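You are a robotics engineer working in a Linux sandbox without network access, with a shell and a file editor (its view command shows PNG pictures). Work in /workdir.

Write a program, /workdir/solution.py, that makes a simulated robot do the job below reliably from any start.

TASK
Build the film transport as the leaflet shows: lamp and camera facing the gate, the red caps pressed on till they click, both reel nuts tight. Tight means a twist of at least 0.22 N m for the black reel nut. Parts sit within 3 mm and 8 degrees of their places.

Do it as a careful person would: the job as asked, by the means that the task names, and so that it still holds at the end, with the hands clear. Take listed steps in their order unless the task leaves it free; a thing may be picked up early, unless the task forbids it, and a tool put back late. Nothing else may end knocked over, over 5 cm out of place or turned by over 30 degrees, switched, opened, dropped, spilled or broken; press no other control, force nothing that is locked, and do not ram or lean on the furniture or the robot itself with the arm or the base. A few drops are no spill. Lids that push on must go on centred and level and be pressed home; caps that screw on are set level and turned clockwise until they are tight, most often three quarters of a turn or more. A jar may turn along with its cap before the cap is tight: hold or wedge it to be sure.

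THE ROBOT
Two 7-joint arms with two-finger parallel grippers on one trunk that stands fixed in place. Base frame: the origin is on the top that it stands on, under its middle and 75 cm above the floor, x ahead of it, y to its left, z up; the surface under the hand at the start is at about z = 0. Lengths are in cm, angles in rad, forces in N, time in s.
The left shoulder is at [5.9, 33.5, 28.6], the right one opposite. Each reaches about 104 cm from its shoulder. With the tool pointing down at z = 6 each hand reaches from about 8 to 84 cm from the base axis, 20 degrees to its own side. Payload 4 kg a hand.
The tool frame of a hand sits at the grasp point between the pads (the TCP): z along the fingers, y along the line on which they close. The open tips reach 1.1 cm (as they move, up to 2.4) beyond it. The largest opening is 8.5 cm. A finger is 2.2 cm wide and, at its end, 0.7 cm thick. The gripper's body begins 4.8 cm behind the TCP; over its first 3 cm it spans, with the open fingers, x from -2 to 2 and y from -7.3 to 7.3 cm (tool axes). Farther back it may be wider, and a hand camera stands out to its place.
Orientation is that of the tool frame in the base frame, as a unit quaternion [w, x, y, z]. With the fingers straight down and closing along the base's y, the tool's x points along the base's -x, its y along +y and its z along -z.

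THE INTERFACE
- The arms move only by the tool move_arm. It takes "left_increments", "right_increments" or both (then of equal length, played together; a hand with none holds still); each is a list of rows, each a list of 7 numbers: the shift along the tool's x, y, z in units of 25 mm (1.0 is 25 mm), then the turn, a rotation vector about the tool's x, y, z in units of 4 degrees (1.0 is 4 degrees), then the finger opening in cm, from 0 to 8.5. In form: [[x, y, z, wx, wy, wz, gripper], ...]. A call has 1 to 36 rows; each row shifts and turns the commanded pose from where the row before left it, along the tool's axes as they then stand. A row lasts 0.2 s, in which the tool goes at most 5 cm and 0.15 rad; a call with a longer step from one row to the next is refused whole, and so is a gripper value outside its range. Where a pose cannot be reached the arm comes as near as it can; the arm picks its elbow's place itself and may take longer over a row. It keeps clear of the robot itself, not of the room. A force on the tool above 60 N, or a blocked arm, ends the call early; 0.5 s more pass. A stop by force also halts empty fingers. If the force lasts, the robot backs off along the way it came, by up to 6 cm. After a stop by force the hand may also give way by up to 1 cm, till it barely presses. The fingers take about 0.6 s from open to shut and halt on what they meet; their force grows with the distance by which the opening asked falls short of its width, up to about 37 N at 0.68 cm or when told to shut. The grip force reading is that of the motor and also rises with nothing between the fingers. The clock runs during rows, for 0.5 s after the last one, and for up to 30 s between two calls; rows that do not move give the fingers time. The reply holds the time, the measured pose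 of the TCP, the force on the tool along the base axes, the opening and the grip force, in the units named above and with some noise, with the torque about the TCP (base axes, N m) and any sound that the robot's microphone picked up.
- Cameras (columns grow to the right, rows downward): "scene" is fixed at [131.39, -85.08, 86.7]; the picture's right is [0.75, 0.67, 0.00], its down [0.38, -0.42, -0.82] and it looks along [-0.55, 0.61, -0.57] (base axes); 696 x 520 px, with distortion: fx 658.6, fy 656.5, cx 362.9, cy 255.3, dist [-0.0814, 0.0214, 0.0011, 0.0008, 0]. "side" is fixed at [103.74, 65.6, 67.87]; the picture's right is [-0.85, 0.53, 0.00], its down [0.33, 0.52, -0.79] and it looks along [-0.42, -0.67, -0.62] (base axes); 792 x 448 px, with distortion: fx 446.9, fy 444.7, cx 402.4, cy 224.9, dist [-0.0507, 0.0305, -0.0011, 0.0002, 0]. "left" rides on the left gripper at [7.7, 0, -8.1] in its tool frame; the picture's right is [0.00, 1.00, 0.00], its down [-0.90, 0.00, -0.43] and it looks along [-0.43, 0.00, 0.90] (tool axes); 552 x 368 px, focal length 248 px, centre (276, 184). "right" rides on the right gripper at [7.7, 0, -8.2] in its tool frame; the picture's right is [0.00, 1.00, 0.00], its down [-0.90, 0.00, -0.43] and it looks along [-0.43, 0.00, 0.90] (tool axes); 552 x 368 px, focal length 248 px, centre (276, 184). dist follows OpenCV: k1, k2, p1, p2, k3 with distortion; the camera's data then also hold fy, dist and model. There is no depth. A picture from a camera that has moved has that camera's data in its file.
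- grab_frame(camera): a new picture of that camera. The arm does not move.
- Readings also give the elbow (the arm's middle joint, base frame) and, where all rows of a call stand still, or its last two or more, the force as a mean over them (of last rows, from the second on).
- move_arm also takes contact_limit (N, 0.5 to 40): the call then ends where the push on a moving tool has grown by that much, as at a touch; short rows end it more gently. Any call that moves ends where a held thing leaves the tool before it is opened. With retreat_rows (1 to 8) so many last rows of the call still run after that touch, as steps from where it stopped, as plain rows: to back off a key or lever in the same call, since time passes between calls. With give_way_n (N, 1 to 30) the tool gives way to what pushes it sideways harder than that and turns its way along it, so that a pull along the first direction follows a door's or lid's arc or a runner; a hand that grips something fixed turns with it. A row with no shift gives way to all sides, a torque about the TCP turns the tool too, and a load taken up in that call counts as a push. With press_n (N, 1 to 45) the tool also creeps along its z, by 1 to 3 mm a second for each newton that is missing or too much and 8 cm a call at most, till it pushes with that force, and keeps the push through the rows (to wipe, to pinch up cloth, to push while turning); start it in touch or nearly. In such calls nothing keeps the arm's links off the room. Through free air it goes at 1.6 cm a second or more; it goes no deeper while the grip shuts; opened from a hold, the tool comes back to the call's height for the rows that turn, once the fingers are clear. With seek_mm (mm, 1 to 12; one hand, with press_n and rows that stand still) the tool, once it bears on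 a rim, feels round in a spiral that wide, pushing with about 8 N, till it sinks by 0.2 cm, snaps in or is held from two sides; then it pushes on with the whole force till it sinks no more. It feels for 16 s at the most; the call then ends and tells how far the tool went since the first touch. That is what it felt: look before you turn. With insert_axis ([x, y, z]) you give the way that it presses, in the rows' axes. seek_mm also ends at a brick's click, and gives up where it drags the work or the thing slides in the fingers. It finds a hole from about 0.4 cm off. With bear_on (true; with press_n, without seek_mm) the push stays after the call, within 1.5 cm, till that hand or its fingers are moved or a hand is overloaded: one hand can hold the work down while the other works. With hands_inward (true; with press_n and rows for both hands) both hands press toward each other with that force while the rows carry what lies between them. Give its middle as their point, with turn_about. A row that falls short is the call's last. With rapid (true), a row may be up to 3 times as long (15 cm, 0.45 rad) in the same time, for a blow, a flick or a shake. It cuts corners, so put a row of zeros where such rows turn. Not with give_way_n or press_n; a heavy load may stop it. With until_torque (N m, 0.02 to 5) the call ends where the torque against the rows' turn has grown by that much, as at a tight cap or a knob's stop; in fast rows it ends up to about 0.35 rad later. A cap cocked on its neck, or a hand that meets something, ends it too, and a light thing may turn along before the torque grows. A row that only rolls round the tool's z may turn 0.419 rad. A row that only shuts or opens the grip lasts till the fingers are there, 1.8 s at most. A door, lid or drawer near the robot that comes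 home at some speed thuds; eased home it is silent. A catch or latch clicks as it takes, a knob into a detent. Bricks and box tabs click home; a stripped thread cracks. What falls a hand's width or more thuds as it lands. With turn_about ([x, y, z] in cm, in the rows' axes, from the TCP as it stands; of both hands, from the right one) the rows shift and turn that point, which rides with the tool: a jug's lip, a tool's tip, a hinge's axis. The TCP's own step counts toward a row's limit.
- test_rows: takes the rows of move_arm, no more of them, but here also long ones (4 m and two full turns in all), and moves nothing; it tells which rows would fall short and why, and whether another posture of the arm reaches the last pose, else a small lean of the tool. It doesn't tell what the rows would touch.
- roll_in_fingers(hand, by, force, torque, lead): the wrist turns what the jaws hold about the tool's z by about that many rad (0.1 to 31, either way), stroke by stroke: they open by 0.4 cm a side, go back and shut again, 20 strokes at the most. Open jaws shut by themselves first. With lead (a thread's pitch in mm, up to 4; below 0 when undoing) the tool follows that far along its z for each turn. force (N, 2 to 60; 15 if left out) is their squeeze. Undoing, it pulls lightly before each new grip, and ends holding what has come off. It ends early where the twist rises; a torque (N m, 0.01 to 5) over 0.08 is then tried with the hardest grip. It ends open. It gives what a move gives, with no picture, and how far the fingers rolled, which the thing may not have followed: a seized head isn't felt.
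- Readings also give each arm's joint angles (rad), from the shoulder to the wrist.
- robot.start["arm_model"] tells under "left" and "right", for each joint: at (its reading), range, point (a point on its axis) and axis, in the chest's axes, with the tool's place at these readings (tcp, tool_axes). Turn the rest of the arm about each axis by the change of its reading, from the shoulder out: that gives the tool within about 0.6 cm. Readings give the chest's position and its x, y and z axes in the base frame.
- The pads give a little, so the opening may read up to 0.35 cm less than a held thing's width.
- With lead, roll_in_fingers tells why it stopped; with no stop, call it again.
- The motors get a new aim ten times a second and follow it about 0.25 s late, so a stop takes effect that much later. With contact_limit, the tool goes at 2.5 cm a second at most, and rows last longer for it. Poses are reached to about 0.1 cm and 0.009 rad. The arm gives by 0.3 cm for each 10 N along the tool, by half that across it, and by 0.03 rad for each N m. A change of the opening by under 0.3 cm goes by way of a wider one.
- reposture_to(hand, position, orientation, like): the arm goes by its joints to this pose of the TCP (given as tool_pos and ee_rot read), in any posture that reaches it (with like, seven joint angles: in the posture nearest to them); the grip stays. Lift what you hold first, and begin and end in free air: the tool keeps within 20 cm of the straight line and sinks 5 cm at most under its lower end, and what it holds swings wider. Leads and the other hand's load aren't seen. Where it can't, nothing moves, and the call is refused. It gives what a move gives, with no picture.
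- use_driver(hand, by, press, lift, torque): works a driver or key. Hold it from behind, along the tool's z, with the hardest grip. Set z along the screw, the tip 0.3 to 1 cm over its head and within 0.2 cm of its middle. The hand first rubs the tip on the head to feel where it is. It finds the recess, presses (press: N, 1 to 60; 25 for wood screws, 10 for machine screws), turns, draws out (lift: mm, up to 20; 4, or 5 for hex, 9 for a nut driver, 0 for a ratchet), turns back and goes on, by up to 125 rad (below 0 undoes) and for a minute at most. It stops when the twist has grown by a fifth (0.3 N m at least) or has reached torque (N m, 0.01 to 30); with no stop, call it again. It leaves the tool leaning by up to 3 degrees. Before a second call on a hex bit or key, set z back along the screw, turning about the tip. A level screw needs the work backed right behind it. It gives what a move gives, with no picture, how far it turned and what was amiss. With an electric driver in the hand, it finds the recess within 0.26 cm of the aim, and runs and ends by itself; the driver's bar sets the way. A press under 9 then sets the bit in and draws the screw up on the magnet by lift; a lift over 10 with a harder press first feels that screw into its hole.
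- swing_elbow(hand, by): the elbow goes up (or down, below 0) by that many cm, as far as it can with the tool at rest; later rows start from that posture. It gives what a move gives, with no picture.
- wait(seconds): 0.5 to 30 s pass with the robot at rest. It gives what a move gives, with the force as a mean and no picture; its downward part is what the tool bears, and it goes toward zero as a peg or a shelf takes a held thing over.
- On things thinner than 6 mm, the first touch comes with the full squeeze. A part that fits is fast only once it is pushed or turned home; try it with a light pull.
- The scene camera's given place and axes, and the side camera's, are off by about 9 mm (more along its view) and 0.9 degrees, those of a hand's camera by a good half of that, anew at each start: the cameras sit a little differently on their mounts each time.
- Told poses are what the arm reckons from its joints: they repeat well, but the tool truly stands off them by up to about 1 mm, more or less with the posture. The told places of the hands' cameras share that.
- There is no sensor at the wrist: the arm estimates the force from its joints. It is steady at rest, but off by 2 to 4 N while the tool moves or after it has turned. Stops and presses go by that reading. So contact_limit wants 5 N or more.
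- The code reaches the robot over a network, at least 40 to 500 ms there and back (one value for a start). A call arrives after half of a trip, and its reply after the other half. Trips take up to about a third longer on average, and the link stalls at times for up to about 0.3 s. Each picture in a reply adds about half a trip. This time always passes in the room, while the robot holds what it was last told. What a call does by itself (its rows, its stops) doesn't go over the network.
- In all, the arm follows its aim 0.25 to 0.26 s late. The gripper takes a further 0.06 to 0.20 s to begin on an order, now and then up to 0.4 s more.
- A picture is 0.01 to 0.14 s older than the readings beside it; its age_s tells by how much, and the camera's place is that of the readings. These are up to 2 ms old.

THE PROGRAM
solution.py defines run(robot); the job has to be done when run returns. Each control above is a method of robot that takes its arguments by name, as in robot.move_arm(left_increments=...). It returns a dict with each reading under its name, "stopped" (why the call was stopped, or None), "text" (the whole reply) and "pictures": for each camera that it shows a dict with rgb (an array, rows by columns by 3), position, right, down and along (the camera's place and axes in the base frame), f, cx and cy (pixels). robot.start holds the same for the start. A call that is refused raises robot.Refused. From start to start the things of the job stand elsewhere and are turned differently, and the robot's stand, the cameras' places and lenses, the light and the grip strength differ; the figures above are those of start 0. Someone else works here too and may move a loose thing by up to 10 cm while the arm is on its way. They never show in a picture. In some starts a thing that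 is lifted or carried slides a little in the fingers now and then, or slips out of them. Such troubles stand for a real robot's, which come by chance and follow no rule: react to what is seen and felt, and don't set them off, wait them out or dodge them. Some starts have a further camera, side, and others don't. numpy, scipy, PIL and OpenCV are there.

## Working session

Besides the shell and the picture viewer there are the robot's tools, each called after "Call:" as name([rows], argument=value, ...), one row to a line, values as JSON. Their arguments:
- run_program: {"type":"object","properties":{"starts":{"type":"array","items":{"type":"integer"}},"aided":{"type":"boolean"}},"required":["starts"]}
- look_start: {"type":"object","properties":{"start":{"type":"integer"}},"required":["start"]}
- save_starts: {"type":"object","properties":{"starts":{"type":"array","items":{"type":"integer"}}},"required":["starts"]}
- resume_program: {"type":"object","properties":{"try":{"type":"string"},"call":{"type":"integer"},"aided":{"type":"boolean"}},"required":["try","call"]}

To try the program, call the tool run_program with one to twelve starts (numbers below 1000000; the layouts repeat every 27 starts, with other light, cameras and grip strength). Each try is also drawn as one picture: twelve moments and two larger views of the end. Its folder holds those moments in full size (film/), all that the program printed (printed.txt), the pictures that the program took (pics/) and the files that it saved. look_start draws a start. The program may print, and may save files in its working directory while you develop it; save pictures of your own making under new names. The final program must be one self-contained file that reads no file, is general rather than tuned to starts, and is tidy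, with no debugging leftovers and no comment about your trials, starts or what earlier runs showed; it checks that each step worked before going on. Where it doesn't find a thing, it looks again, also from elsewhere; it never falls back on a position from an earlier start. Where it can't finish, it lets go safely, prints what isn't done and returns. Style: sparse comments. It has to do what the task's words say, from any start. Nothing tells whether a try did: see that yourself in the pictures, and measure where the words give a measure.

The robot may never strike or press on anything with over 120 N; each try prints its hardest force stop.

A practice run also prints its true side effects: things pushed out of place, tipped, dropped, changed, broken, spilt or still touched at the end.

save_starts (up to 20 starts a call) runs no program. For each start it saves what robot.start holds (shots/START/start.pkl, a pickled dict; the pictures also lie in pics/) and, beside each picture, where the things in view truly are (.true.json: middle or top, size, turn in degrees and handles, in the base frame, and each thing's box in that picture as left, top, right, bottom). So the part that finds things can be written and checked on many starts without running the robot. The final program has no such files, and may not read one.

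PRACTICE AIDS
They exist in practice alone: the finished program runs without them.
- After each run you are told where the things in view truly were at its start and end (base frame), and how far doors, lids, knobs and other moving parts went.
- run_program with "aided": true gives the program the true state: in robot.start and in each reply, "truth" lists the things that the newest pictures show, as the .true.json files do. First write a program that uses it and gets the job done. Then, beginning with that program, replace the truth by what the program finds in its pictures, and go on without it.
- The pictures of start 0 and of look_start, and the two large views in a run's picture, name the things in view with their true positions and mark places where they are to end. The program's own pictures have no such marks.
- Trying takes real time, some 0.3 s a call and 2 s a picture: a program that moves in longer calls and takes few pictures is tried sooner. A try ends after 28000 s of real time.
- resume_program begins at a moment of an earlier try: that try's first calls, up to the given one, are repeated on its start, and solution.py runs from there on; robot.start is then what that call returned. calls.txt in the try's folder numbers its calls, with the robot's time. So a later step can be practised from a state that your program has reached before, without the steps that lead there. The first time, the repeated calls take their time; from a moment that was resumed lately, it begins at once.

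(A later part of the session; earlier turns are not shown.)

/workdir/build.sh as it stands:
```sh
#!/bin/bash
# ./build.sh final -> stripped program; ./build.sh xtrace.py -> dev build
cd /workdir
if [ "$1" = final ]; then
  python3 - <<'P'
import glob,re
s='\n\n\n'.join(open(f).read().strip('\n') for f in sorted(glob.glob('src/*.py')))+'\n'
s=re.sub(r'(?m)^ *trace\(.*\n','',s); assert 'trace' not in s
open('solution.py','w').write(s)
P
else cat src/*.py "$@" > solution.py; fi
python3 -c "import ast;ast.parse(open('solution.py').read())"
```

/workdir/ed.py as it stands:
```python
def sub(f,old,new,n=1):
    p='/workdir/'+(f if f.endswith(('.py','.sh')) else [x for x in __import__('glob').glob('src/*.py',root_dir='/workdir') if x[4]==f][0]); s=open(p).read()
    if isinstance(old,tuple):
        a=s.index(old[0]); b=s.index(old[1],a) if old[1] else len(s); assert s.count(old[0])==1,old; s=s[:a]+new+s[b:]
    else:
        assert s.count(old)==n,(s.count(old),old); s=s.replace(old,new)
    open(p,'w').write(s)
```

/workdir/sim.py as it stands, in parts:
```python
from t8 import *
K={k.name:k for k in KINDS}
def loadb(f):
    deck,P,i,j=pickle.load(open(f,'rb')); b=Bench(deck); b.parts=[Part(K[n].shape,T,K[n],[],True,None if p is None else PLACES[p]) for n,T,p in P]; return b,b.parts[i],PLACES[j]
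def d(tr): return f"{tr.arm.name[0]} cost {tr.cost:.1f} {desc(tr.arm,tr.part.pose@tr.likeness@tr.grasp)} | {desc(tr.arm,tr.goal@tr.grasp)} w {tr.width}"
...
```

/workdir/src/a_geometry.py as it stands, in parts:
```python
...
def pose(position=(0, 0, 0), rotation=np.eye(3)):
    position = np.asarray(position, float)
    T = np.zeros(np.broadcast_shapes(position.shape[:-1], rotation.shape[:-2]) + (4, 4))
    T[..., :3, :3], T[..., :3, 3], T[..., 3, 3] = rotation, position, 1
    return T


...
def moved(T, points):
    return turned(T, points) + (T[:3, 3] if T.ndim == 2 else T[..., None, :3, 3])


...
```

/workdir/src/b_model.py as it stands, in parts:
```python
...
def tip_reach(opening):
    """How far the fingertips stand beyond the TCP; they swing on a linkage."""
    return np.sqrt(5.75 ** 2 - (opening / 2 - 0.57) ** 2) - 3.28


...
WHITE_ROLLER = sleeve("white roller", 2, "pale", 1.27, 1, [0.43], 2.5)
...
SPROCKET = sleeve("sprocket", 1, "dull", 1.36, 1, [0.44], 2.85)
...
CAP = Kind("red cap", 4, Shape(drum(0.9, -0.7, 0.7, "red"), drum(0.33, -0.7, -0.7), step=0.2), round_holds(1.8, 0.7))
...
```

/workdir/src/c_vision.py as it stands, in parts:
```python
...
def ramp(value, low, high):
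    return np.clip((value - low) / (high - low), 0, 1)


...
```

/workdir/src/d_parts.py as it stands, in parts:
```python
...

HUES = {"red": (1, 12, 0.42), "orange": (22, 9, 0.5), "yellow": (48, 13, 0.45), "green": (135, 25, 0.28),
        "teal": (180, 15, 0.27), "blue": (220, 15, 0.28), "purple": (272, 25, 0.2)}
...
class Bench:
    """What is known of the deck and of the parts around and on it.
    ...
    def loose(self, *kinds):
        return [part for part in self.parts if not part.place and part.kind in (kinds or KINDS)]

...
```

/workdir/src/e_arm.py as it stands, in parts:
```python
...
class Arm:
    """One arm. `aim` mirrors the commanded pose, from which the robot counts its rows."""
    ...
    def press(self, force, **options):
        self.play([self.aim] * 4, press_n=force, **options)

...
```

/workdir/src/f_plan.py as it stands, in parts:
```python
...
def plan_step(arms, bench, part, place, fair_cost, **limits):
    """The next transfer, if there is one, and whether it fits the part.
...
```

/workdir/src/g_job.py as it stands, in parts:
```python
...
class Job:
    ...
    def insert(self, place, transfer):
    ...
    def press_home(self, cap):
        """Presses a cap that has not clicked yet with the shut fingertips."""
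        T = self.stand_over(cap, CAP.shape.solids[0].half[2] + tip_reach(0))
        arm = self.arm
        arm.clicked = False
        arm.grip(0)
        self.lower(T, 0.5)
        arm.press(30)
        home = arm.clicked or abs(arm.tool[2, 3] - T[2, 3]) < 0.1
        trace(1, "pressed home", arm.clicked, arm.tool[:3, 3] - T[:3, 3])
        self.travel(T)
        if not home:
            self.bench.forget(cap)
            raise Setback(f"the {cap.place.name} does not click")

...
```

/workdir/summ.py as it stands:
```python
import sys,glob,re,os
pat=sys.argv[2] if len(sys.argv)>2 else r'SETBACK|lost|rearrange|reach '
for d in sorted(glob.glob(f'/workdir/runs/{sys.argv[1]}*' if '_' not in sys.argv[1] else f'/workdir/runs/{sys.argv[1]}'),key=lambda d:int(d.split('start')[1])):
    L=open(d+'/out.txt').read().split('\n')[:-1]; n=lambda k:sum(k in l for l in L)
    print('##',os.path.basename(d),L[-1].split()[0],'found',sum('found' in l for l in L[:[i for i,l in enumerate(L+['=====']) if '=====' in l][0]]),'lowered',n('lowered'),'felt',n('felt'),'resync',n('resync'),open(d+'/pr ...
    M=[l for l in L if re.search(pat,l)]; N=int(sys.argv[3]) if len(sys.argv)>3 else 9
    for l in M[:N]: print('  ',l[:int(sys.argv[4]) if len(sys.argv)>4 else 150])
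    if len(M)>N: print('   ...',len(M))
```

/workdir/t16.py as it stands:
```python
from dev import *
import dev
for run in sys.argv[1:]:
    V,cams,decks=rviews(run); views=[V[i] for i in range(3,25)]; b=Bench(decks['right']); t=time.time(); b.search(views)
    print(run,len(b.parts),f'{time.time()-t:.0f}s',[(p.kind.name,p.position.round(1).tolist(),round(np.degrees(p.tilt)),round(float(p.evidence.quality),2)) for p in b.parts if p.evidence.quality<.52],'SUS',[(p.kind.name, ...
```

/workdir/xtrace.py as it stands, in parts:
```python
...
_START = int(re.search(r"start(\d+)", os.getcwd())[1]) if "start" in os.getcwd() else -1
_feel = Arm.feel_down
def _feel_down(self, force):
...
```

```bash
cd /workdir && python3 - <<'E'
from ed import sub
sub('d','"green": (135, 25, 0.28)','"green": (126, 34, 0.27)')
sub('g','arm.press(30)','arm.press(22)')
sub('xtrace.py',('_feel = Arm.feel_down',None),'''_bear = Job.get_bearings
def _get_bearings(self):
    _bear(self); b = self.bench
    if HIDE and _START % 6 == 0:
        for k in (SPROCKET, CAP): b.parts.remove(b.loose(k)[0])
    if HIDE and _START % 6 == 1:
        p = b.loose(WHITE_ROLLER)[0]; b.parts.remove(p); b.suspects[p] = 0.3
Job.get_bearings = _get_bearings
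HIDE = True
''')
E
./build.sh final && python3 lint.py; ./build.sh xtrace.py; ls benches | tr '\n' ' '; python3 - <<'E'
import sys; sys.path.insert(0,'/workdir')
from sim import *
for f in ('runs/015_start216/dbg/bench067.pkl','runs/015_start225/dbg/bench080.pkl'):
    b,p,pl=loadb(f)
    for a in arms: a.failures=[]
    for i in range(3):
        tr,fits=plan_step(arms,b,p,pl,17+3*i,reaches=lambda a,T:True,variety=.7*i); print(pl.name,fits,d(tr)); tr.arm.failures.append(p.pose@tr.likeness@tr.grasp)
E
```

```text
unused var line_strength _normals
unused globals set()
unused attrs set()
1.pkl 12.pkl 25.pkl 3.pkl 4.pkl 5.pkl 6.pkl green roller on the right inner pin True l cost 2.1 lean 8 roll -20 span 29 | lean 8 roll -7 span 67 w 3.56
green roller on the right inner pin True l cost 3.3 lean 8 roll 86 span 32 | lean 8 roll 8 span 67 w 3.56
green roller on the right inner pin True l cost 4.9 lean 8 roll 10 span 28 | lean 8 roll 8 span 67 w 3.56
red cap on the right corner pin True r cost 3.4 lean 15 roll -10 span 64 | lean 15 roll 13 span 54 w 1.8
red cap on the right corner pin True r cost 6.5 lean 15 roll -10 span 64 | lean 15 roll 58 span 57 w 1.8
red cap on the right corner pin True r cost 8.5 lean 15 roll -10 span 64 | lean 15 roll -17 span 54 w 1.8
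```

```bash
cd /workdir && python3 - <<'E'
from ed import sub
sub('e','''            cost += (0.5 + 2 * alike) * (np.linalg.norm(T[..., :3, 3] - failed[:3, 3], axis=-1) < 5)
''','''            tips_apart = np.linalg.norm((T - failed) @ (0, 0, tip_reach(3), 1), axis=-1)
            cost += (tips_apart < 5) * (0.5 + 1.5 * alike) + 2.5 * alike * ramp(tips_apart, 0.6, 0.1)
''')
E
./build.sh xtrace.py; python3 - <<'E'
import sys; sys.path.insert(0,'/workdir')
from sim import *
for f in ('runs/015_start225/dbg/bench080.pkl',):
    b,p,pl=loadb(f)
    for a in arms: a.failures=[]
    for i in range(4):
        tr,fits=plan_step(arms,b,p,pl,17+3*i,reaches=lambda a,T:True,variety=.7*i); T=p.pose@tr.likeness@tr.grasp; print(pl.name,fits,d(tr),moved(T,2.4*Z)); tr.arm.failures.append(T)
E
```

```text
red cap on the right corner pin True r cost 3.4 lean 15 roll -10 span 64 | lean 15 roll 13 span 54 w 1.8 [ 77.119 -21.202   0.802]
red cap on the right corner pin True r cost 8.2 lean 8 roll -10 span 68 | lean 7 roll -77 span 61 w 1.8 [ 77.161 -21.202   0.496]
red cap on the right corner pin True r cost 11.7 lean 15 roll -25 span 65 | lean 15 roll -47 span 56 w 1.8 [ 77.524 -21.428   0.919]
red cap on the right corner pin True r cost 13.7 lean 23 roll -10 span 60 | lean 23 roll -17 span 50 w 1.8 [ 77.054 -21.202   0.974]
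```

Call:
run_program(starts=[243,244,247,252,253,255,256,259,260,261,262,263], aided=false)

```text
start 243: the program ran to its end; ended at 574 s after 286 calls; force stops 0; side effects: none; picture: runs/016_start243/film.png
truly, at the start (base frame, cm): reel platter middle [46.5, -29.8, 2.0], turned 90.0 degrees; yellow film core middle [68.8, 37.2, 0.8], turned -64.0 degrees; brass spacer middle [57.2, 30.9, 1.6], turned 66.0 degrees; white guide roller middle [70.9, -35.5, 2.1], turned -110.0 degrees; reel platter middle [46.5, 23.8, 2.0], turned 90.0 degrees; blue film core middle [60.1, -28.5, 1.9], turned 100.0 degrees; brass spacer middle [50.7, 32.1, 0.5], turned 2.0 degrees; white guide roller middle [44.5, 32.2, 1.5], turned -69.0 degrees; green cleaning roller middle [37.5, 27.9, 2.1], turned -43.0 degrees; film sprocket middle [51.0, -38.2, 1.6], turned 168.0 degrees; film gate middle [61.5, -20.9, 3.4], turned -3.0 degrees; pressure plate middle [55.8, 18.8, 1.6], turned 146.0 degrees; lamp house middle [71.9, -27.8, 3.4], turned 10.0 degrees; scanner camera middle [69.5, 29.2, 3.5], turned -1.0 degrees; black reel nut middle [59.8, -41.1, 0.7], turned -82.0 degrees; black reel nut middle [71.8, 22.4, 1.8], turned -85.0 degrees
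truly, at the end (base frame, cm): reel platter middle [46.5, -29.8, 2.0], turned 90.0 degrees; yellow film core middle [68.8, 37.2, 0.8], turned -64.0 degrees; brass spacer middle [57.2, 30.9, 1.6], turned 66.0 degrees; white guide roller middle [70.9, -35.5, 2.1], turned -110.0 degrees; reel platter middle [46.5, 23.8, 2.0], turned 90.0 degrees; blue film core middle [60.1, -28.5, 1.9], turned 100.0 degrees; brass spacer middle [50.7, 32.1, 0.5], turned 2.0 degrees; white guide roller middle [44.5, 32.2, 1.5], turned -69.0 degrees; green cleaning roller middle [37.5, 27.9, 2.1], turned -43.0 degrees; film sprocket middle [51.0, -38.2, 1.6], turned 168.0 degrees; film gate middle [59.8, -3.0, 5.4], turned -90.0 degrees; pressure plate middle [59.7, -3.1, 7.2], turned 90.0 degrees; lamp house middle [64.1, -3.0, 5.4], turned 90.0 degrees; scanner camera middle [52.4, -3.0, 5.5], turned 90.0 degrees; black reel nut middle [59.8, -41.1, 0.7], turned -82.0 degrees; black reel nut middle [71.8, 22.4, 1.8], turned -85.0 degrees
Not done: brass spacer on the left corner pin, brass spacer on the right corner pin, white roller on the left corner pin, white roller on the right corner pin, sprocket on the left inner pin, green roller on the right inner pin, red cap on the left inner pin, red cap on the right inner pin, red cap on the left corner pin, red cap on the right corner pin, reel platter on the left spindle, reel platter on the right spindle, blue core on the left spindle, yellow core on the right spindle, reel nut on the left spindle, reel nut on the right spindle
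Last setback: the brass spacer cannot be gripped where it lies

start 244: the program ran to its end; ended at 1573 s after 647 calls; force stops 0; side effects: none; picture: runs/016_start244/film.png
truly, at the start (base frame, cm): reel platter middle [38.6, -32.7, 2.0], turned -107.0 degrees; yellow film core middle [65.7, 36.1, 0.8], turned 9.0 degrees; brass spacer middle [69.7, -25.7, 1.6], turned -112.0 degrees; white guide roller middle [64.2, -42.5, 1.0], turned 106.0 degrees; reel platter middle [40.5, 32.1, 1.8], turned 5.0 degrees; blue film core middle [51.4, -37.5, 1.7], turned 83.0 degrees; brass spacer middle [41.5, 16.8, 1.6], turned -30.0 degrees; white guide roller middle [71.7, 25.9, 1.5], turned -79.0 degrees; green cleaning roller middle [65.2, 10.1, 2.1], turned -76.0 degrees; film sprocket middle [71.5, -37.2, 1.6], turned 5.0 degrees; film gate middle [65.9, -1.1, 3.4], turned -142.0 degrees; pressure plate middle [69.4, 13.2, 1.5], turned -93.0 degrees; lamp house middle [68.6, -30.5, 3.4], turned 14.0 degrees; scanner camera middle [57.1, 34.2, 2.4], turned -27.0 degrees; black reel nut middle [51.0, -24.0, 1.8], turned 90.0 degrees; black reel nut middle [49.2, 34.7, 0.7], turned 136.0 degrees
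truly, at the end (base frame, cm): reel platter middle [47.7, -12.8, 5.9], turned -62.0 degrees; yellow film core middle [47.7, -12.8, 6.1], turned -125.0 degrees; brass spacer middle [58.6, -15.6, 4.6], turned -98.0 degrees; white guide roller middle [58.7, -15.6, 6.1], turned 106.0 degrees; reel platter middle [47.7, 6.8, 5.9], turned -106.0 degrees; blue film core middle [47.7, 6.8, 6.1], turned -149.0 degrees; brass spacer middle [58.6, 9.6, 4.6], turned -75.0 degrees; white guide roller middle [58.6, 9.6, 6.1], turned -136.0 degrees; green cleaning roller middle [56.2, -10.0, 6.1], turned -106.0 degrees; film sprocket middle [56.2, 4.0, 6.1], turned 73.0 degrees; film gate middle [54.8, -3.0, 5.4], turned -89.0 degrees; pressure plate middle [54.8, -3.0, 7.2], turned 91.0 degrees; lamp house middle [59.1, -3.0, 5.4], turned 90.0 degrees; scanner camera middle [47.3, -3.1, 5.5], turned 89.0 degrees; black reel nut middle [47.7, -12.8, 7.6], turned 85.0 degrees; black reel nut middle [47.7, 6.8, 7.6], turned 175.0 degrees

start 247: the program ran to its end; ended at 1364 s after 578 calls; force stops 0; side effects: none; picture: runs/016_start247/film.png
truly, at the start (base frame, cm): reel platter middle [46.5, -34.8, 2.0], turned 90.0 degrees; yellow film core middle [62.8, 20.1, 1.9], turned 81.0 degrees; brass spacer middle [59.6, 14.8, 1.6], turned 1.0 degrees; white guide roller middle [72.3, -35.5, 2.1], turned -50.0 degrees; reel platter middle [40.4, 23.2, 2.0], turned 125.0 degrees; blue film core middle [50.5, -44.8, 0.8], turned -46.0 degrees; brass spacer middle [74.1, -5.1, 1.6], turned 113.0 degrees; white guide roller middle [69.1, 6.2, 2.1], turned -95.0 degrees; green cleaning roller middle [56.9, 30.7, 1.0], turned -164.0 degrees; film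 sprocket middle [67.6, -27.2, 2.1], turned 57.0 degrees; film gate middle [70.1, -17.0, 3.4], turned -114.0 degrees; pressure plate middle [50.3, 27.7, 2.1], turned 70.0 degrees; lamp house middle [58.1, -35.4, 3.4], turned -72.0 degrees; scanner camera middle [72.0, 18.3, 3.5], turned 101.0 degrees; black reel nut middle [41.7, -43.7, 1.0], turned 42.0 degrees; black reel nut middle [63.0, 27.9, 0.7], turned -14.0 degrees
truly, at the end (base frame, cm): reel platter middle [52.7, -17.8, 5.9], turned 105.0 degrees; yellow film core middle [52.7, -17.9, 6.1], turned 52.0 degrees; brass spacer middle [63.6, 4.6, 4.6], turned -52.0 degrees; white guide roller middle [63.6, 4.6, 6.1], turned -31.0 degrees; reel platter middle [52.7, 1.8, 5.9], turned 139.0 degrees; blue film core middle [52.7, 1.8, 6.1], turned 0.0 degrees; brass spacer middle [63.6, -20.6, 4.6], turned 67.0 degrees; white guide roller middle [63.6, -20.6, 6.1], turned -95.0 degrees; green cleaning roller middle [61.2, -15.0, 6.1], turned -151.0 degrees; film sprocket middle [61.2, -1.0, 6.1], turned 102.0 degrees; film gate middle [59.8, -8.1, 5.4], turned -90.0 degrees; pressure plate middle [59.8, -8.1, 7.2], turned 90.0 degrees; lamp house middle [64.1, -8.0, 5.4], turned 90.0 degrees; scanner camera middle [52.4, -8.0, 5.5], turned 90.0 degrees; black reel nut middle [41.7, -43.7, 1.0], turned 42.0 degrees; black reel nut middle [63.0, 27.9, 0.7], turned -14.0 degrees
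Not done: reel nut on the left spindle, reel nut on the right spindle
Last setback: the reel nut cannot be gripped where it lies

start 252: the program ran to its end; ended at 2060 s after 748 calls; force stops 0; side effects: none; picture: runs/016_start252/film.png
truly, at the start (base frame, cm): reel platter middle [38.1, -33.3, 2.0], turned -15.0 degrees; yellow film core middle [48.0, 15.8, 1.9], turned -1.0 degrees; brass spacer middle [53.9, 37.9, 0.5], turned -6.0 degrees; white guide roller middle [51.4, -22.5, 2.1], turned 12.0 degrees; reel platter middle [46.1, 26.8, 2.0], turned -124.0 degrees; blue film core middle [55.1, -39.8, 0.8], turned 39.0 degrees; brass spacer middle [76.7, 20.3, 0.5], turned 91.0 degrees; white guide roller middle [60.1, 21.5, 2.1], turned 60.0 degrees; green cleaning roller middle [76.0, 33.6, 1.0], turned 131.0 degrees; film sprocket middle [59.0, -25.6, 2.1], turned 111.0 degrees; film gate middle [73.5, -1.6, 3.4], turned -64.0 degrees; pressure plate middle [62.0, 16.2, 1.6], turned -65.0 degrees; lamp house middle [68.7, -42.4, 2.3], turned 35.0 degrees; scanner camera middle [71.3, 26.6, 3.5], turned 98.0 degrees; black reel nut middle [65.3, -31.6, 1.8], turned -27.0 degrees; black reel nut middle [67.5, 19.7, 1.8], turned -111.0 degrees
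truly, at the end (base frame, cm): reel platter middle [52.7, -12.8, 5.9], turned -30.0 degrees; yellow film core middle [52.7, -12.7, 6.1], turned 59.0 degrees; brass spacer middle [63.7, 9.6, 4.6], turned -37.0 degrees; white guide roller middle [63.6, -15.6, 6.1], turned -2.0 degrees; reel platter middle [52.7, 6.8, 5.9], turned -139.0 degrees; blue film core middle [52.8, 6.9, 6.1], turned 87.0 degrees; brass spacer middle [63.6, -15.6, 4.6], turned 46.0 degrees; white guide roller middle [63.6, 9.6, 6.1], turned 44.0 degrees; green cleaning roller middle [61.2, -10.0, 6.1], turned 56.0 degrees; film sprocket middle [61.2, 4.0, 6.1], turned 126.0 degrees; film gate middle [59.8, -3.0, 5.4], turned -90.0 degrees; pressure plate middle [59.8, -3.0, 7.2], turned 90.0 degrees; lamp house middle [64.2, -3.0, 5.4], turned 90.0 degrees; scanner camera middle [52.4, -3.0, 5.5], turned 91.0 degrees; black reel nut middle [52.7, -12.8, 7.6], turned -21.0 degrees; black reel nut middle [52.7, 6.8, 7.6], turned -150.0 degrees

start 253: the program ran to its end; ended at 1122 s after 547 calls; force stops 0; side effects: none; picture: runs/016_start253/film.png
truly, at the start (base frame, cm): reel platter middle [39.4, -36.8, 2.0], turned -80.0 degrees; yellow film core middle [57.1, 19.1, 1.9], turned 87.0 degrees; brass spacer middle [75.0, -14.0, 1.6], turned 84.0 degrees; white guide roller middle [60.8, -39.6, 1.2], turned -13.0 degrees; reel platter middle [40.4, 29.5, 2.0], turned 175.0 degrees; blue film core middle [49.9, -40.6, 0.8], turned -151.0 degrees; brass spacer middle [75.1, -24.0, 1.6], turned 71.0 degrees; white guide roller middle [54.7, 32.5, 1.6], turned -41.0 degrees; green cleaning roller middle [71.2, 11.1, 2.1], turned -155.0 degrees; film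 sprocket middle [47.2, -27.7, 2.1], turned -82.0 degrees; film gate middle [65.1, -29.8, 3.4], turned -1.0 degrees; pressure plate middle [71.4, 2.8, 1.6], turned -62.0 degrees; lamp house middle [53.7, -24.0, 3.4], turned -172.0 degrees; scanner camera middle [75.0, 26.7, 3.5], turned -17.0 degrees; black reel nut middle [56.2, -33.9, 1.8], turned 172.0 degrees; black reel nut middle [62.9, 33.3, 0.7], turned -52.0 degrees
truly, at the end (base frame, cm): reel platter middle [52.7, -12.8, 5.9], turned -49.0 degrees; yellow film core middle [52.7, -12.9, 6.1], turned 58.0 degrees; brass spacer middle [63.6, 9.6, 4.6], turned 110.0 degrees; white guide roller middle [63.6, -15.6, 6.1], turned -150.0 degrees; reel platter middle [52.7, 6.8, 5.9], turned 146.0 degrees; blue film core middle [52.8, 6.8, 6.1], turned -89.0 degrees; brass spacer middle [63.6, -15.6, 4.6], turned 71.0 degrees; white guide roller middle [63.6, 9.6, 6.1], turned -108.0 degrees; green cleaning roller middle [61.2, -10.0, 6.1], turned 130.0 degrees; film sprocket middle [61.2, 4.0, 6.1], turned -52.0 degrees; film gate middle [59.8, -3.0, 5.4], turned -90.0 degrees; pressure plate middle [59.7, -3.0, 7.2], turned 90.0 degrees; lamp house middle [64.1, -3.0, 5.4], turned 90.0 degrees; scanner camera middle [52.3, -3.0, 5.5], turned 90.0 degrees; black reel nut middle [56.2, -33.9, 1.8], turned 172.0 degrees; black reel nut middle [62.9, 33.3, 0.7], turned -52.0 degrees
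Not done: reel nut on the left spindle, reel nut on the right spindle
Last setback: the reel nut cannot be gripped where it lies

start 255: the program ran to its end; ended at 1126 s after 539 calls; force stops 0; side effects: none; picture: runs/016_start255/film.png
truly, at the start (base frame, cm): reel platter middle [37.3, -32.4, 2.0], turned -22.0 degrees; yellow film core middle [57.0, 26.2, 1.9], turned 90.0 degrees; brass spacer middle [76.6, 22.7, 0.5], turned 43.0 degrees; white guide roller middle [71.4, -28.3, 2.1], turned 116.0 degrees; reel platter middle [48.1, 27.9, 2.0], turned -174.0 degrees; blue film core middle [62.4, -26.1, 1.9], turned 54.0 degrees; brass spacer middle [59.1, 17.8, 1.6], turned -32.0 degrees; white guide roller middle [37.0, 26.9, 2.1], turned 94.0 degrees; green cleaning roller middle [73.1, 12.3, 2.1], turned 170.0 degrees; film sprocket middle [72.6, -22.4, 2.1], turned -123.0 degrees; film gate middle [64.8, -40.9, 1.1], turned -5.0 degrees; pressure plate middle [63.7, 35.6, 2.1], turned 165.0 degrees; lamp house middle [46.2, -21.5, 3.4], turned 101.0 degrees; scanner camera middle [69.5, 27.0, 3.5], turned -92.0 degrees; black reel nut middle [55.0, -38.9, 0.7], turned -24.0 degrees; black reel nut middle [69.1, 33.6, 0.7], turned -30.0 degrees
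truly, at the end (base frame, cm): reel platter middle [52.7, -12.8, 5.9], turned 70.0 degrees; yellow film core middle [52.7, -12.7, 6.1], turned 60.0 degrees; brass spacer middle [63.7, 9.6, 4.6], turned 40.0 degrees; white guide roller middle [63.6, -15.6, 6.1], turned 131.0 degrees; reel platter middle [52.7, 6.8, 5.9], turned 157.0 degrees; blue film core middle [52.7, 6.8, 6.1], turned 99.0 degrees; brass spacer middle [63.6, -15.6, 4.6], turned -65.0 degrees; white guide roller middle [63.6, 9.6, 6.1], turned 140.0 degrees; green cleaning roller middle [61.2, -10.0, 6.1], turned 155.0 degrees; film sprocket middle [61.2, 4.0, 6.1], turned -108.0 degrees; film gate middle [59.9, -3.1, 5.4], turned 90.0 degrees; pressure plate middle [59.9, -3.0, 7.2], turned 90.0 degrees; lamp house middle [64.1, -3.1, 5.4], turned 90.0 degrees; scanner camera middle [52.4, -3.1, 5.5], turned 90.0 degrees; black reel nut middle [55.0, -38.9, 0.7], turned -24.0 degrees; black reel nut middle [69.1, 32.8, 0.7], turned -30.0 degrees
Not done: reel nut on the left spindle, reel nut on the right spindle
Last setback: the reel nut cannot be gripped where it lies

start 256: the program ran to its end; ended at 497 s after 199 calls; force stops 0; side effects: none; picture: runs/016_start256/film.png
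truly, at the start (base frame, cm): reel platter middle [40.1, -36.8, 2.0], turned -46.0 degrees; yellow film core middle [48.6, 17.4, 1.9], turned 59.0 degrees; brass spacer middle [76.8, 12.2, 0.5], turned -2.0 degrees; white guide roller middle [59.9, -39.4, 1.0], turned -136.0 degrees; reel platter middle [41.3, 32.4, 1.8], turned 38.0 degrees; blue film core middle [66.6, -32.3, 1.9], turned -142.0 degrees; brass spacer middle [63.5, 30.7, 1.6], turned -15.0 degrees; white guide roller middle [64.1, 16.0, 2.1], turned -90.0 degrees; green cleaning roller middle [71.6, 37.1, 1.0], turned -121.0 degrees; film sprocket middle [73.8, 4.5, 2.1], turned -73.0 degrees; film gate middle [62.9, -21.6, 3.4], turned 139.0 degrees; pressure plate middle [58.9, 31.4, 1.4], turned -145.0 degrees; lamp house middle [74.8, -30.8, 3.4], turned -5.0 degrees; scanner camera middle [61.6, 23.8, 3.5], turned 172.0 degrees; black reel nut middle [51.9, -39.0, 0.7], turned -114.0 degrees; black reel nut middle [76.2, -6.5, 1.4], turned -82.0 degrees
truly, at the end (base frame, cm): reel platter middle [40.1, -36.8, 2.0], turned -46.0 degrees; yellow film core middle [48.6, 17.4, 1.9], turned 59.0 degrees; brass spacer middle [76.8, 12.2, 0.5], turned -2.0 degrees; white guide roller middle [59.9, -39.4, 1.0], turned -136.0 degrees; reel platter middle [41.3, 32.4, 1.8], turned 38.0 degrees; blue film core middle [66.6, -32.3, 1.9], turned -142.0 degrees; brass spacer middle [53.8, 24.0, 1.6], turned -65.0 degrees; white guide roller middle [64.1, 16.0, 2.1], turned -90.0 degrees; green cleaning roller middle [71.6, 37.1, 1.0], turned -121.0 degrees; film sprocket middle [73.8, 4.5, 2.1], turned -73.0 degrees; film gate middle [59.8, -3.0, 5.4], turned -90.0 degrees; pressure plate middle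 [58.9, 31.4, 1.4], turned -145.0 degrees; lamp house middle [74.8, -30.8, 3.4], turned -5.0 degrees; scanner camera middle [61.6, 23.8, 3.5], turned 172.0 degrees; black reel nut middle [51.9, -39.0, 0.7], turned -114.0 degrees; black reel nut middle [76.2, -6.5, 1.4], turned -82.0 degrees
Not done: pressure plate, camera, lamp house, brass spacer on the left corner pin, brass spacer on the right corner pin, white roller on the left corner pin, white roller on the right corner pin, sprocket on the left inner pin, green roller on the right inner pin, red cap on the left inner pin, red cap on the right inner pin, red cap on the left corner pin, red cap on the right corner pin, reel platter on the left spindle, reel platter on the right spindle, blue core on the left spindle, yellow core on the right spindle, reel nut on the left spindle, reel nut on the right spindle
Last setback: the pressure plate cannot be gripped where it lies

start 259: the program ran to its end; ended at 1416 s after 561 calls; force stops 0; side effects: none; picture: runs/016_start259/film.png
truly, at the start (base frame, cm): reel platter middle [48.2, -29.3, 1.7], turned 175.0 degrees; yellow film core middle [63.2, 44.3, 0.8], turned 138.0 degrees; brass spacer middle [76.5, 25.9, 0.5], turned -91.0 degrees; white guide roller middle [76.8, -7.4, 1.5], turned -159.0 degrees; reel platter middle [43.9, 35.1, 2.0], turned 167.0 degrees; blue film core middle [62.8, -26.6, 1.9], turned 62.0 degrees; brass spacer middle [69.1, 17.4, 1.6], turned -64.0 degrees; white guide roller middle [74.6, 44.4, 1.0], turned -52.0 degrees; green cleaning roller middle [59.1, 36.0, 2.1], turned 41.0 degrees; film sprocket middle [40.0, -22.8, 2.1], turned 80.0 degrees; film gate middle [71.5, -29.8, 2.3],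 turned -163.0 degrees; pressure plate middle [49.3, 25.0, 1.6], turned -4.0 degrees; lamp house middle [71.0, -24.7, 3.4], turned 170.0 degrees; scanner camera middle [74.4, 34.3, 3.5], turned 23.0 degrees; black reel nut middle [48.7, -19.7, 1.8], turned 23.0 degrees; black reel nut middle [58.3, 26.4, 1.8], turned 144.0 degrees
truly, at the end (base frame, cm): reel platter middle [52.7, -2.8, 5.9], turned 127.0 degrees; yellow film core middle [52.7, -2.7, 6.1], turned 77.0 degrees; brass spacer middle [63.6, 19.6, 4.6], turned -92.0 degrees; white guide roller middle [63.6, -5.6, 6.1], turned -48.0 degrees; reel platter middle [52.7, 16.8, 5.9], turned 137.0 degrees; blue film core middle [52.7, 16.8, 6.1], turned 107.0 degrees; brass spacer middle [63.6, -5.6, 4.6], turned -100.0 degrees; white guide roller middle [63.7, 19.6, 6.1], turned -83.0 degrees; green cleaning roller middle [61.3, 0.0, 6.1], turned -79.0 degrees; film sprocket middle [61.2, 14.0, 6.1], turned 81.0 degrees; film gate middle [59.8, 7.0, 5.4], turned -90.0 degrees; pressure plate middle [59.7, 7.0, 7.2], turned 90.0 degrees; lamp house middle [64.1, 7.1, 5.4], turned 90.0 degrees; scanner camera middle [52.3, 7.1, 5.5], turned 90.0 degrees; black reel nut middle [52.7, -2.8, 7.6], turned 17.0 degrees; black reel nut middle [52.7, 16.8, 7.6], turned -174.0 degrees

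start 260: the program ran to its end; ended at 625 s after 291 calls; force stops 0; side effects: none; picture: runs/016_start260/film.png
truly, at the start (base frame, cm): reel platter middle [45.1, -43.4, 1.8], turned 89.0 degrees; yellow film core middle [54.5, 20.8, 1.9], turned -71.0 degrees; brass spacer middle [70.3, 5.8, 1.6], turned 176.0 degrees; white guide roller middle [70.7, -15.7, 2.1], turned 35.0 degrees; reel platter middle [39.6, 24.4, 2.0], turned -44.0 degrees; blue film core middle [55.9, -33.5, 1.9], turned -72.0 degrees; brass spacer middle [49.4, 29.9, 0.5], turned 159.0 degrees; white guide roller middle [74.8, 21.0, 2.1], turned 57.0 degrees; green cleaning roller middle [68.0, 19.4, 2.1], turned -48.0 degrees; film sprocket middle [62.0, -46.3, 1.0], turned -40.0 degrees; film gate middle [74.3, -41.4, 3.4], turned -102.0 degrees; pressure plate middle [75.3, -14.5, 1.6], turned -133.0 degrees; lamp house middle [63.9, -34.0, 3.4], turned 102.0 degrees; scanner camera middle [71.4, 30.2, 2.4], turned -110.0 degrees; black reel nut middle [74.0, -22.9, 1.8], turned 52.0 degrees; black reel nut middle [50.8, 13.6, 1.8], turned -172.0 degrees
truly, at the end (base frame, cm): reel platter middle [45.1, -43.4, 1.8], turned 89.0 degrees; yellow film core middle [54.5, 20.8, 1.9], turned -71.0 degrees; brass spacer middle [70.3, 5.8, 1.6], turned 176.0 degrees; white guide roller middle [70.7, -15.7, 2.1], turned 35.0 degrees; reel platter middle [39.6, 24.4, 2.0], turned -44.0 degrees; blue film core middle [55.9, -33.5, 1.9], turned -72.0 degrees; brass spacer middle [49.4, 29.9, 0.5], turned 159.0 degrees; white guide roller middle [74.8, 21.0, 2.1], turned 57.0 degrees; green cleaning roller middle [68.0, 19.4, 2.1], turned -48.0 degrees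; film sprocket middle [62.0, -46.3, 1.0], turned -40.0 degrees; film gate middle [59.8, -8.0, 5.4], turned -90.0 degrees; pressure plate middle [59.8, -8.1, 7.2], turned 90.0 degrees; lamp house middle [64.1, -8.0, 5.4], turned 90.0 degrees; scanner camera middle [52.3, -8.0, 5.5], turned 90.0 degrees; black reel nut middle [74.0, -22.9, 1.8], turned 52.0 degrees; black reel nut middle [50.8, 13.6, 1.8], turned -172.0 degrees
Not done: brass spacer on the left corner pin, brass spacer on the right corner pin, white roller on the left corner pin, white roller on the right corner pin, sprocket on the left inner pin, green roller on the right inner pin, red cap on the left inner pin, red cap on the right inner pin, red cap on the left corner pin, red cap on the right corner pin, reel platter on the left spindle, reel platter on the right spindle, blue core on the left spindle, yellow core on the right spindle, reel nut on the left spindle, reel nut on the right spindle
Last setback: the brass spacer cannot be gripped where it lies

start 261: the program ran to its end; ended at 1451 s after 516 calls; force stops 0; side effects: none; picture: runs/016_start261/film.png
truly, at the start (base frame, cm): reel platter middle [54.2, -21.9, 2.0], turned -28.0 degrees; yellow film core middle [48.6, 38.0, 1.4], turned -93.0 degrees; brass spacer middle [60.2, 30.1, 1.6], turned 164.0 degrees; white guide roller middle [61.7, -31.4, 2.1], turned 176.0 degrees; reel platter middle [46.5, 28.8, 2.0], turned 90.0 degrees; blue film core middle [50.6, -34.6, 0.8], turned 76.0 degrees; brass spacer middle [66.6, 45.5, 0.5], turned 49.0 degrees; white guide roller middle [66.7, 39.2, 1.2], turned 6.0 degrees; green cleaning roller middle [54.8, 30.7, 2.1], turned -60.0 degrees;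 film sprocket middle [72.0, -10.3, 2.1], turned 6.0 degrees; film gate middle [66.1, -28.0, 3.4], turned 94.0 degrees; pressure plate middle [65.7, 19.5, 1.6], turned 14.0 degrees; lamp house middle [75.3, -3.3, 3.4], turned -111.0 degrees; scanner camera middle [74.3, 39.4, 2.4], turned -40.0 degrees; black reel nut middle [71.4, -37.3, 0.7], turned 107.0 degrees; black reel nut middle [61.3, 41.6, 0.7], turned 52.0 degrees
truly, at the end (base frame, cm): reel platter middle [52.7, -7.8, 5.9], turned -1.0 degrees; yellow film core middle [52.6, -7.7, 6.1], turned 178.0 degrees; brass spacer middle [63.6, -10.6, 4.6], turned 113.0 degrees; white guide roller middle [63.6, -10.6, 6.1], turned 177.0 degrees; reel platter middle [52.7, 11.8, 5.9], turned 63.0 degrees; blue film core middle [52.7, 11.7, 6.1], turned 105.0 degrees; brass spacer middle [63.6, 14.5, 4.6], turned 7.0 degrees; white guide roller middle [63.6, 14.6, 6.1], turned 54.0 degrees; green cleaning roller middle [61.2, -5.0, 6.1], turned -90.0 degrees; film sprocket middle [61.3, 9.0, 6.1], turned 36.0 degrees; film gate middle [59.8, 2.0, 5.4], turned 91.0 degrees; pressure plate middle [59.8, 2.0, 7.2], turned 91.0 degrees; lamp house middle [64.1, 2.0, 5.4], turned 90.0 degrees; scanner camera middle [52.4, 2.0, 5.5], turned 90.0 degrees; black reel nut middle [52.7, -7.8, 7.6], turned 175.0 degrees; black reel nut middle [52.7, 11.8, 7.6], turned -14.0 degrees

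start 262: the program ran to its end; ended at 1315 s after 498 calls; force stops 0; side effects: none; picture: runs/016_start262/film.png
truly, at the start (base frame, cm): reel platter middle [38.8, -35.0, 2.0], turned -121.0 degrees; yellow film core middle [67.5, 37.4, 0.8], turned -156.0 degrees; brass spacer middle [74.4, 5.2, 1.6], turned -38.0 degrees; white guide roller middle [75.3, -8.6, 2.1], turned -97.0 degrees; reel platter middle [42.5, 30.2, 2.0], turned 49.0 degrees; blue film core middle [48.9, -22.3, 1.9], turned 80.0 degrees; brass spacer middle [76.9, 17.6, 0.5], turned -109.0 degrees; white guide roller middle [65.6, 22.9, 2.1], turned 81.0 degrees; green cleaning roller middle [48.8, 20.0, 2.1], turned -13.0 degrees; film sprocket middle [74.0, -28.9, 2.1], turned 14.0 degrees; film gate middle [62.3, -22.4, 3.4], turned -75.0 degrees; pressure plate middle [68.0, 18.1, 1.6], turned 28.0 degrees; lamp house middle [58.9, -39.8, 2.3], turned 43.0 degrees; scanner camera middle [73.9, 29.0, 3.5], turned -167.0 degrees; black reel nut middle [65.7, -40.2, 0.7], turned 167.0 degrees; black reel nut middle [56.2, 19.9, 1.8], turned 57.0 degrees
truly, at the end (base frame, cm): reel platter middle [52.7, -12.8, 5.9], turned -91.0 degrees; yellow film core middle [52.7, -12.7, 6.1], turned 98.0 degrees; brass spacer middle [63.6, -15.7, 4.6], turned -67.0 degrees; white guide roller middle [63.6, -15.6, 6.1], turned -93.0 degrees; reel platter middle [52.7, 6.8, 5.9], turned 19.0 degrees; blue film core middle [52.7, 6.8, 6.1], turned 80.0 degrees; brass spacer middle [63.6, 9.6, 4.6], turned -111.0 degrees; white guide roller middle [63.6, 9.6, 6.1], turned 97.0 degrees; green cleaning roller middle [61.2, -10.0, 6.1], turned -43.0 degrees; film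 sprocket middle [61.2, 4.0, 6.1], turned 44.0 degrees; film gate middle [59.8, -3.0, 5.4], turned 90.0 degrees; pressure plate middle [59.8, -3.0, 7.2], turned 90.0 degrees; lamp house middle [64.2, -3.1, 5.4], turned 90.0 degrees; scanner camera middle [52.4, -3.0, 5.5], turned 90.0 degrees; black reel nut middle [52.7, -12.8, 7.6], turned -113.0 degrees; black reel nut middle [52.7, 6.8, 7.6], turned 23.0 degrees

start 263: the program ran to its end; ended at 1315 s after 525 calls; force stops 0; side effects: none; picture: runs/016_start263/film.png
truly, at the start (base frame, cm): reel platter middle [46.5, -34.8, 2.0], turned -126.0 degrees; yellow film core middle [56.2, 31.9, 1.6], turned -123.0 degrees; brass spacer middle [74.3, 9.5, 1.6], turned -173.0 degrees; white guide roller middle [57.0, -39.7, 1.0], turned -108.0 degrees; reel platter middle [44.6, 32.0, 1.8], turned -32.0 degrees; blue film core middle [75.3, -41.0, 0.8], turned -114.0 degrees; brass spacer middle [77.2, 25.7, 0.5], turned 33.0 degrees; white guide roller middle [68.7, 16.7, 2.1], turned -68.0 degrees; green cleaning roller middle [67.7, 35.4, 1.0], turned -168.0 degrees; film sprocket middle [75.4, -17.9, 2.1], turned -64.0 degrees; film gate middle [66.8, -21.4, 3.4], turned 8.0 degrees; pressure plate middle [70.2, 23.5, 1.6], turned -9.0 degrees; lamp house middle [53.6, -22.9, 3.4], turned 171.0 degrees; scanner camera middle [61.7, 18.1, 3.5], turned -171.0 degrees; black reel nut middle [62.5, -39.6, 0.7], turned -109.0 degrees; black reel nut middle [43.5, 21.2, 1.8], turned 179.0 degrees
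truly, at the end (base frame, cm): reel platter middle [52.7, -12.8, 5.9], turned -96.0 degrees; yellow film core middle [52.8, -12.7, 6.1], turned 100.0 degrees; brass spacer middle [63.6, -15.6, 4.6], turned 158.0 degrees; white guide roller middle [63.7, -15.6, 6.1], turned -138.0 degrees; reel platter middle [52.7, 6.8, 5.9], turned -141.0 degrees; blue film core middle [52.7, 6.8, 6.1], turned -83.0 degrees; brass spacer middle [63.6, 9.6, 4.6], turned -4.0 degrees; white guide roller middle [63.6, 9.6, 6.1], turned -85.0 degrees; green cleaning roller middle [61.2, -10.0, 6.1], turned -123.0 degrees; film sprocket middle [61.2, 4.0, 6.1], turned -49.0 degrees; film gate middle [59.8, -3.0, 5.4], turned -90.0 degrees; pressure plate middle [59.8, -3.0, 7.2], turned 90.0 degrees; lamp house middle [64.1, -3.0, 5.4], turned 90.0 degrees; scanner camera middle [52.3, -3.0, 5.5], turned 90.0 degrees; black reel nut middle [52.7, -12.8, 7.6], turned -25.0 degrees; black reel nut middle [52.7, 6.8, 7.6], turned 84.0 degrees
```

```bash
cd /workdir; grep -n "origin\b" src/*.py | cut -c1-110; grep -n "Bench(\|bench.deck = " src/*.py; python3 - <<'E'
import sys; sys.path.insert(0,'/workdir')
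from sim import *
for s in (243,247,253,255,256,260):
    f=sorted(glob.glob(f'runs/016_start{s}/dbg/bench*.pkl'))[-1]; out=[]
    for o in (pose((57,0,0)),None):
        b,p,pl=loadb(f)
        if o is not None: b.origin=o
        tr,fits=plan_step(arms,b,p,pl,17,reaches=lambda a,T:True); out.append(tr and (fits,round(tr.cost,1)))
    print(s,pl.name,'stale origin:',out[0],' true origin:',out[1],flush=True)
E
```

```text
src/d_parts.py:135:        self.origin = self.deck = deck
src/d_parts.py:140:        return Body(Shape(TABLE, Solid(MAT.centre, MAT.half + margin * (X + Y)), step=50), 
src/d_parts.py:165:        local = moved(inverse(self.origin), points * (1, 1, 0) + 0.5 * Z)
src/d_parts.py:170:        ways = rot(np.outer(np.arange(16) * np.pi / 8, Z)) @ self.origin[:3, 0]
src/d_parts.py:241:        local = moved(inverse(self.origin), grid) - Z
src/f_plan.py:220:                falls = TABLE.distance(moved(inverse(bench.origin), beyond) * (1, 1, 0)) > 0
src/g_job.py:12:        self.bench = Bench(pose((57, 0, 0)))
src/g_job.py:85:                self.bench.deck = deckTraceback (most recent call last):
  File "<stdin>", line 8, in <module>
  File "/workdir/src/f_plan.py", line 190, in plan_step
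    transfer = best_transfer(arms, part, likenesses(part.kind, bench.deck @ place.pose), Clutter(bench, part),
                             limit, most_lean=1.0 if part.kind is PLATE else 0.6, **limits)
  File "/workdir/src/f_plan.py", line 135, in best_transfer
    best = plan_transfer(arm, part, goals, clutter, limit=best.cost - 0.3 if best else limit, **limits) or best
           ~~~~~~~~~~~~~^^^^^^^^^^^^^^^^^^^^^^^^^^^^^^^^^^^^^^^^^^^^^^^^^^^^^^^^^^^^^^^^^^^^^^^^^^^^^^^
  File "/workdir/src/f_plan.py", line 107, in plan_transfer
    table[i, g] = np.where(aground, np.inf, arm.strain(T) + arm.misgivings(T))
                                                            ~~~~~~~~~~~~~~^^^
  File "/workdir/src/e_arm.py", line 96, in misgivings
    for failed in self.failures:
                  ^^^^^^^^^^^^^
AttributeError: 'FakeArm' object has no attribute 'failures'
```

```bash
cd /workdir && python3 - <<'E'
from ed import sub
sub('g','self.bench.deck = deck','self.bench = Bench(deck)')
sub('sim.py','K={k.name','for a in arms: a.failures=[]\nK={k.name')
E
python3 - <<'E'
import sys; sys.path.insert(0,'/workdir')
from sim import *
for s in (243,247,253,255,256,260):
    f=sorted(glob.glob(f'runs/016_start{s}/dbg/bench*.pkl'))[-1]; out=[]
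    for o in (pose((57,0,0)),None):
        b,p,pl=loadb(f)
        if o is not None: b.origin=o
        tr,fits=plan_step(arms,b,p,pl,17,reaches=lambda a,T:True); out.append(tr and (fits,round(float(tr.cost),1)))
    print(s,pl.name,'stale origin:',out[0],' true origin:',out[1],flush=True)
E
python3 summ.py 016 'SETBACK (?!.*cannot be gripped)' 5 110; cat fuzz.py
```

```text
243 brass spacer on the left corner pin stale origin: None  true origin: (True, 2.8)
247 reel nut on the left spindle stale origin: None  true origin: (True, 0.7)
253 reel nut on the left spindle stale origin: None  true origin: (True, 0.8)
255 reel nut on the left spindle stale origin: None  true origin: (True, 1.2)
256 pressure plate stale origin: None  true origin: (False, 16.4)
260 brass spacer on the left corner pin stale origin: None  true origin: (True, 2.7)
## 016_start243 [562|15m|p91] found 21 lowered 4 felt 1 resync 6 Not done: brass spacer on the left corner pin, brass spacer on the rig
   [284|8m|p43] SETBACK the fingers did not get the brass spacer
   [345|9m|p53] SETBACK the fingers did not get the brass spacer
   [390|10m|p60] SETBACK the fingers did not get the brass spacer
   [449|12m|p70] SETBACK the fingers did not get the brass spacer
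## 016_start244 [1570|47m|p156] found 20 lowered 20 felt 5 resync 10 
   [174|7m|p31] SETBACK the fingers did not get the pressure plate
   [260|9m|p40] SETBACK the left arm stopped: stopped in row 16 (left hand): the held thing left the tool; the co
   [723|21m|p92] SETBACK the fingers met something over the red cap
   [746|21m|p96] SETBACK the fingers met something over the red cap
   [770|22m|p100] SETBACK the fingers met something over the red cap
   ... 7
## 016_start247 [1349|33m|p156] found 21 lowered 18 felt 4 resync 9 Not done: reel nut on the left spindle, reel nut on the right spindle
   [397|12m|p46] SETBACK the fingers did not get the white roller
## 016_start252 [2056|56m|p191] found 21 lowered 20 felt 2 resync 15 
   [143|5m|p25] SETBACK the right arm stopped: stopped in row 6 (right hand): the held thing left the tool; the c
   [220|7m|p31] SETBACK the fingers met something beside the film gate
   [402|13m|p40] SETBACK the fingers met something beside the film gate
   [563|17m|p52] SETBACK the left arm stopped: stopped in row 10 (left hand): the held thing left the tool; the c
## 016_start253 [1109|28m|p143] found 21 lowered 19 felt 4 resync 7 Not done: reel nut on the left spindle, reel nut on the right spindle
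## 016_start255 [1111|30m|p141] found 21 lowered 18 felt 4 resync 5 Not done: reel nut on the left spindle, reel nut on the right spindle
   [263|9m|p39] SETBACK the left arm stopped: stopped in row 1 (left hand): the held thing left the tool; the com
   [808|23m|p96] SETBACK the fingers met something beside the reel nut
## 016_start256 [483|15m|p77] found 21 lowered 1 felt 0 resync 1 Not done: pressure plate, camera, lamp house, brass spacer on the left
## 016_start259 [1415|41m|p129] found 21 lowered 20 felt 3 resync 10 
   [367|12m|p51] SETBACK the fingers did not get the brass spacer
## 016_start260 [614|17m|p97] found 21 lowered 4 felt 1 resync 1 Not done: brass spacer on the left corner pin, brass spacer on the rig
   [521|15m|p81] SETBACK the fingers did not get the brass spacer
   [599|17m|p94] SETBACK the fingers did not get the brass spacer
## 016_start261 [1447|45m|p115] found 21 lowered 20 felt 8 resync 7 
## 016_start262 [1312|38m|p111] found 21 lowered 20 felt 3 resync 5 
   [191|7m|p31] SETBACK the fingers met something over the pressure plate
   [599|17m|p73] SETBACK the fingers met something over the red cap
   [1068|30m|p103] SETBACK the fingers met something over the reel nut
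## 016_start263 [1312|38m|p120] found 21 lowered 20 felt 3 resync 11 
   [341|11m|p48] SETBACK the left arm stopped: stopped in row 8 (left hand): the held thing left the tool; the co
   [452|13m|p61] SETBACK the fingers met something over the white roller
   [1072|30m|p112] SETBACK the fingers met something over the reel nut
from sim import *
import zlib
def case(seed):
    rng=np.random.default_rng(seed); F=sorted(glob.glob('runs/013_*/dbg/bench*.pkl'))
    while True:
        b,p,pl=loadb(F[rng.integers(len(F))])
        if p.kind in(CAP,PLATE) and rng.random()<.5: continue
        k=p.kind; R=rot(Z*rng.uniform(0,7))@rest_turns(k)[rng.integers(len(k.rests))]
        for _ in range(50):
            t=rng.uniform(0,1)**3; xy=p.position*(1-t)+t*(b.deck@pl.pose)[:3,3]+rng.normal(0,3,3); lv=float(b.level(xy)); T=standing(k,xy[:2],R,lv); sk=moved(T,k.shape.skin)
            if TABLE.distance(moved(inverse(b.deck),T[:3,3])*(1,1,0)-1.5*Z)>-.5: continue
            if min(x.distance(sk+.05*Z).min() for x in b.bodies(p)+[Clutter(b,p).ground])>0 and all(k.shape.distance(moved(inverse(T),moved(x.pose,x.shape.skin))).min()>-.01 for x in b.bodies(p)): p.pose=T; return b,p,pl,lv
if __name__=='__main__':
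  for seed in range(int(sys.argv[1]),int(sys.argv[2])):
    b,p,pl,lv=case(seed); loc=(p.position-b.deck[:3,3]).round(1); z=p.pose[:3,2].round(1); h,o=solve(b,p,pl)
    print(seed,h,'local',loc,'z',z,[x.split('->')[0][:5] if '->' in x else x[:5] for x in o],flush=True)
```

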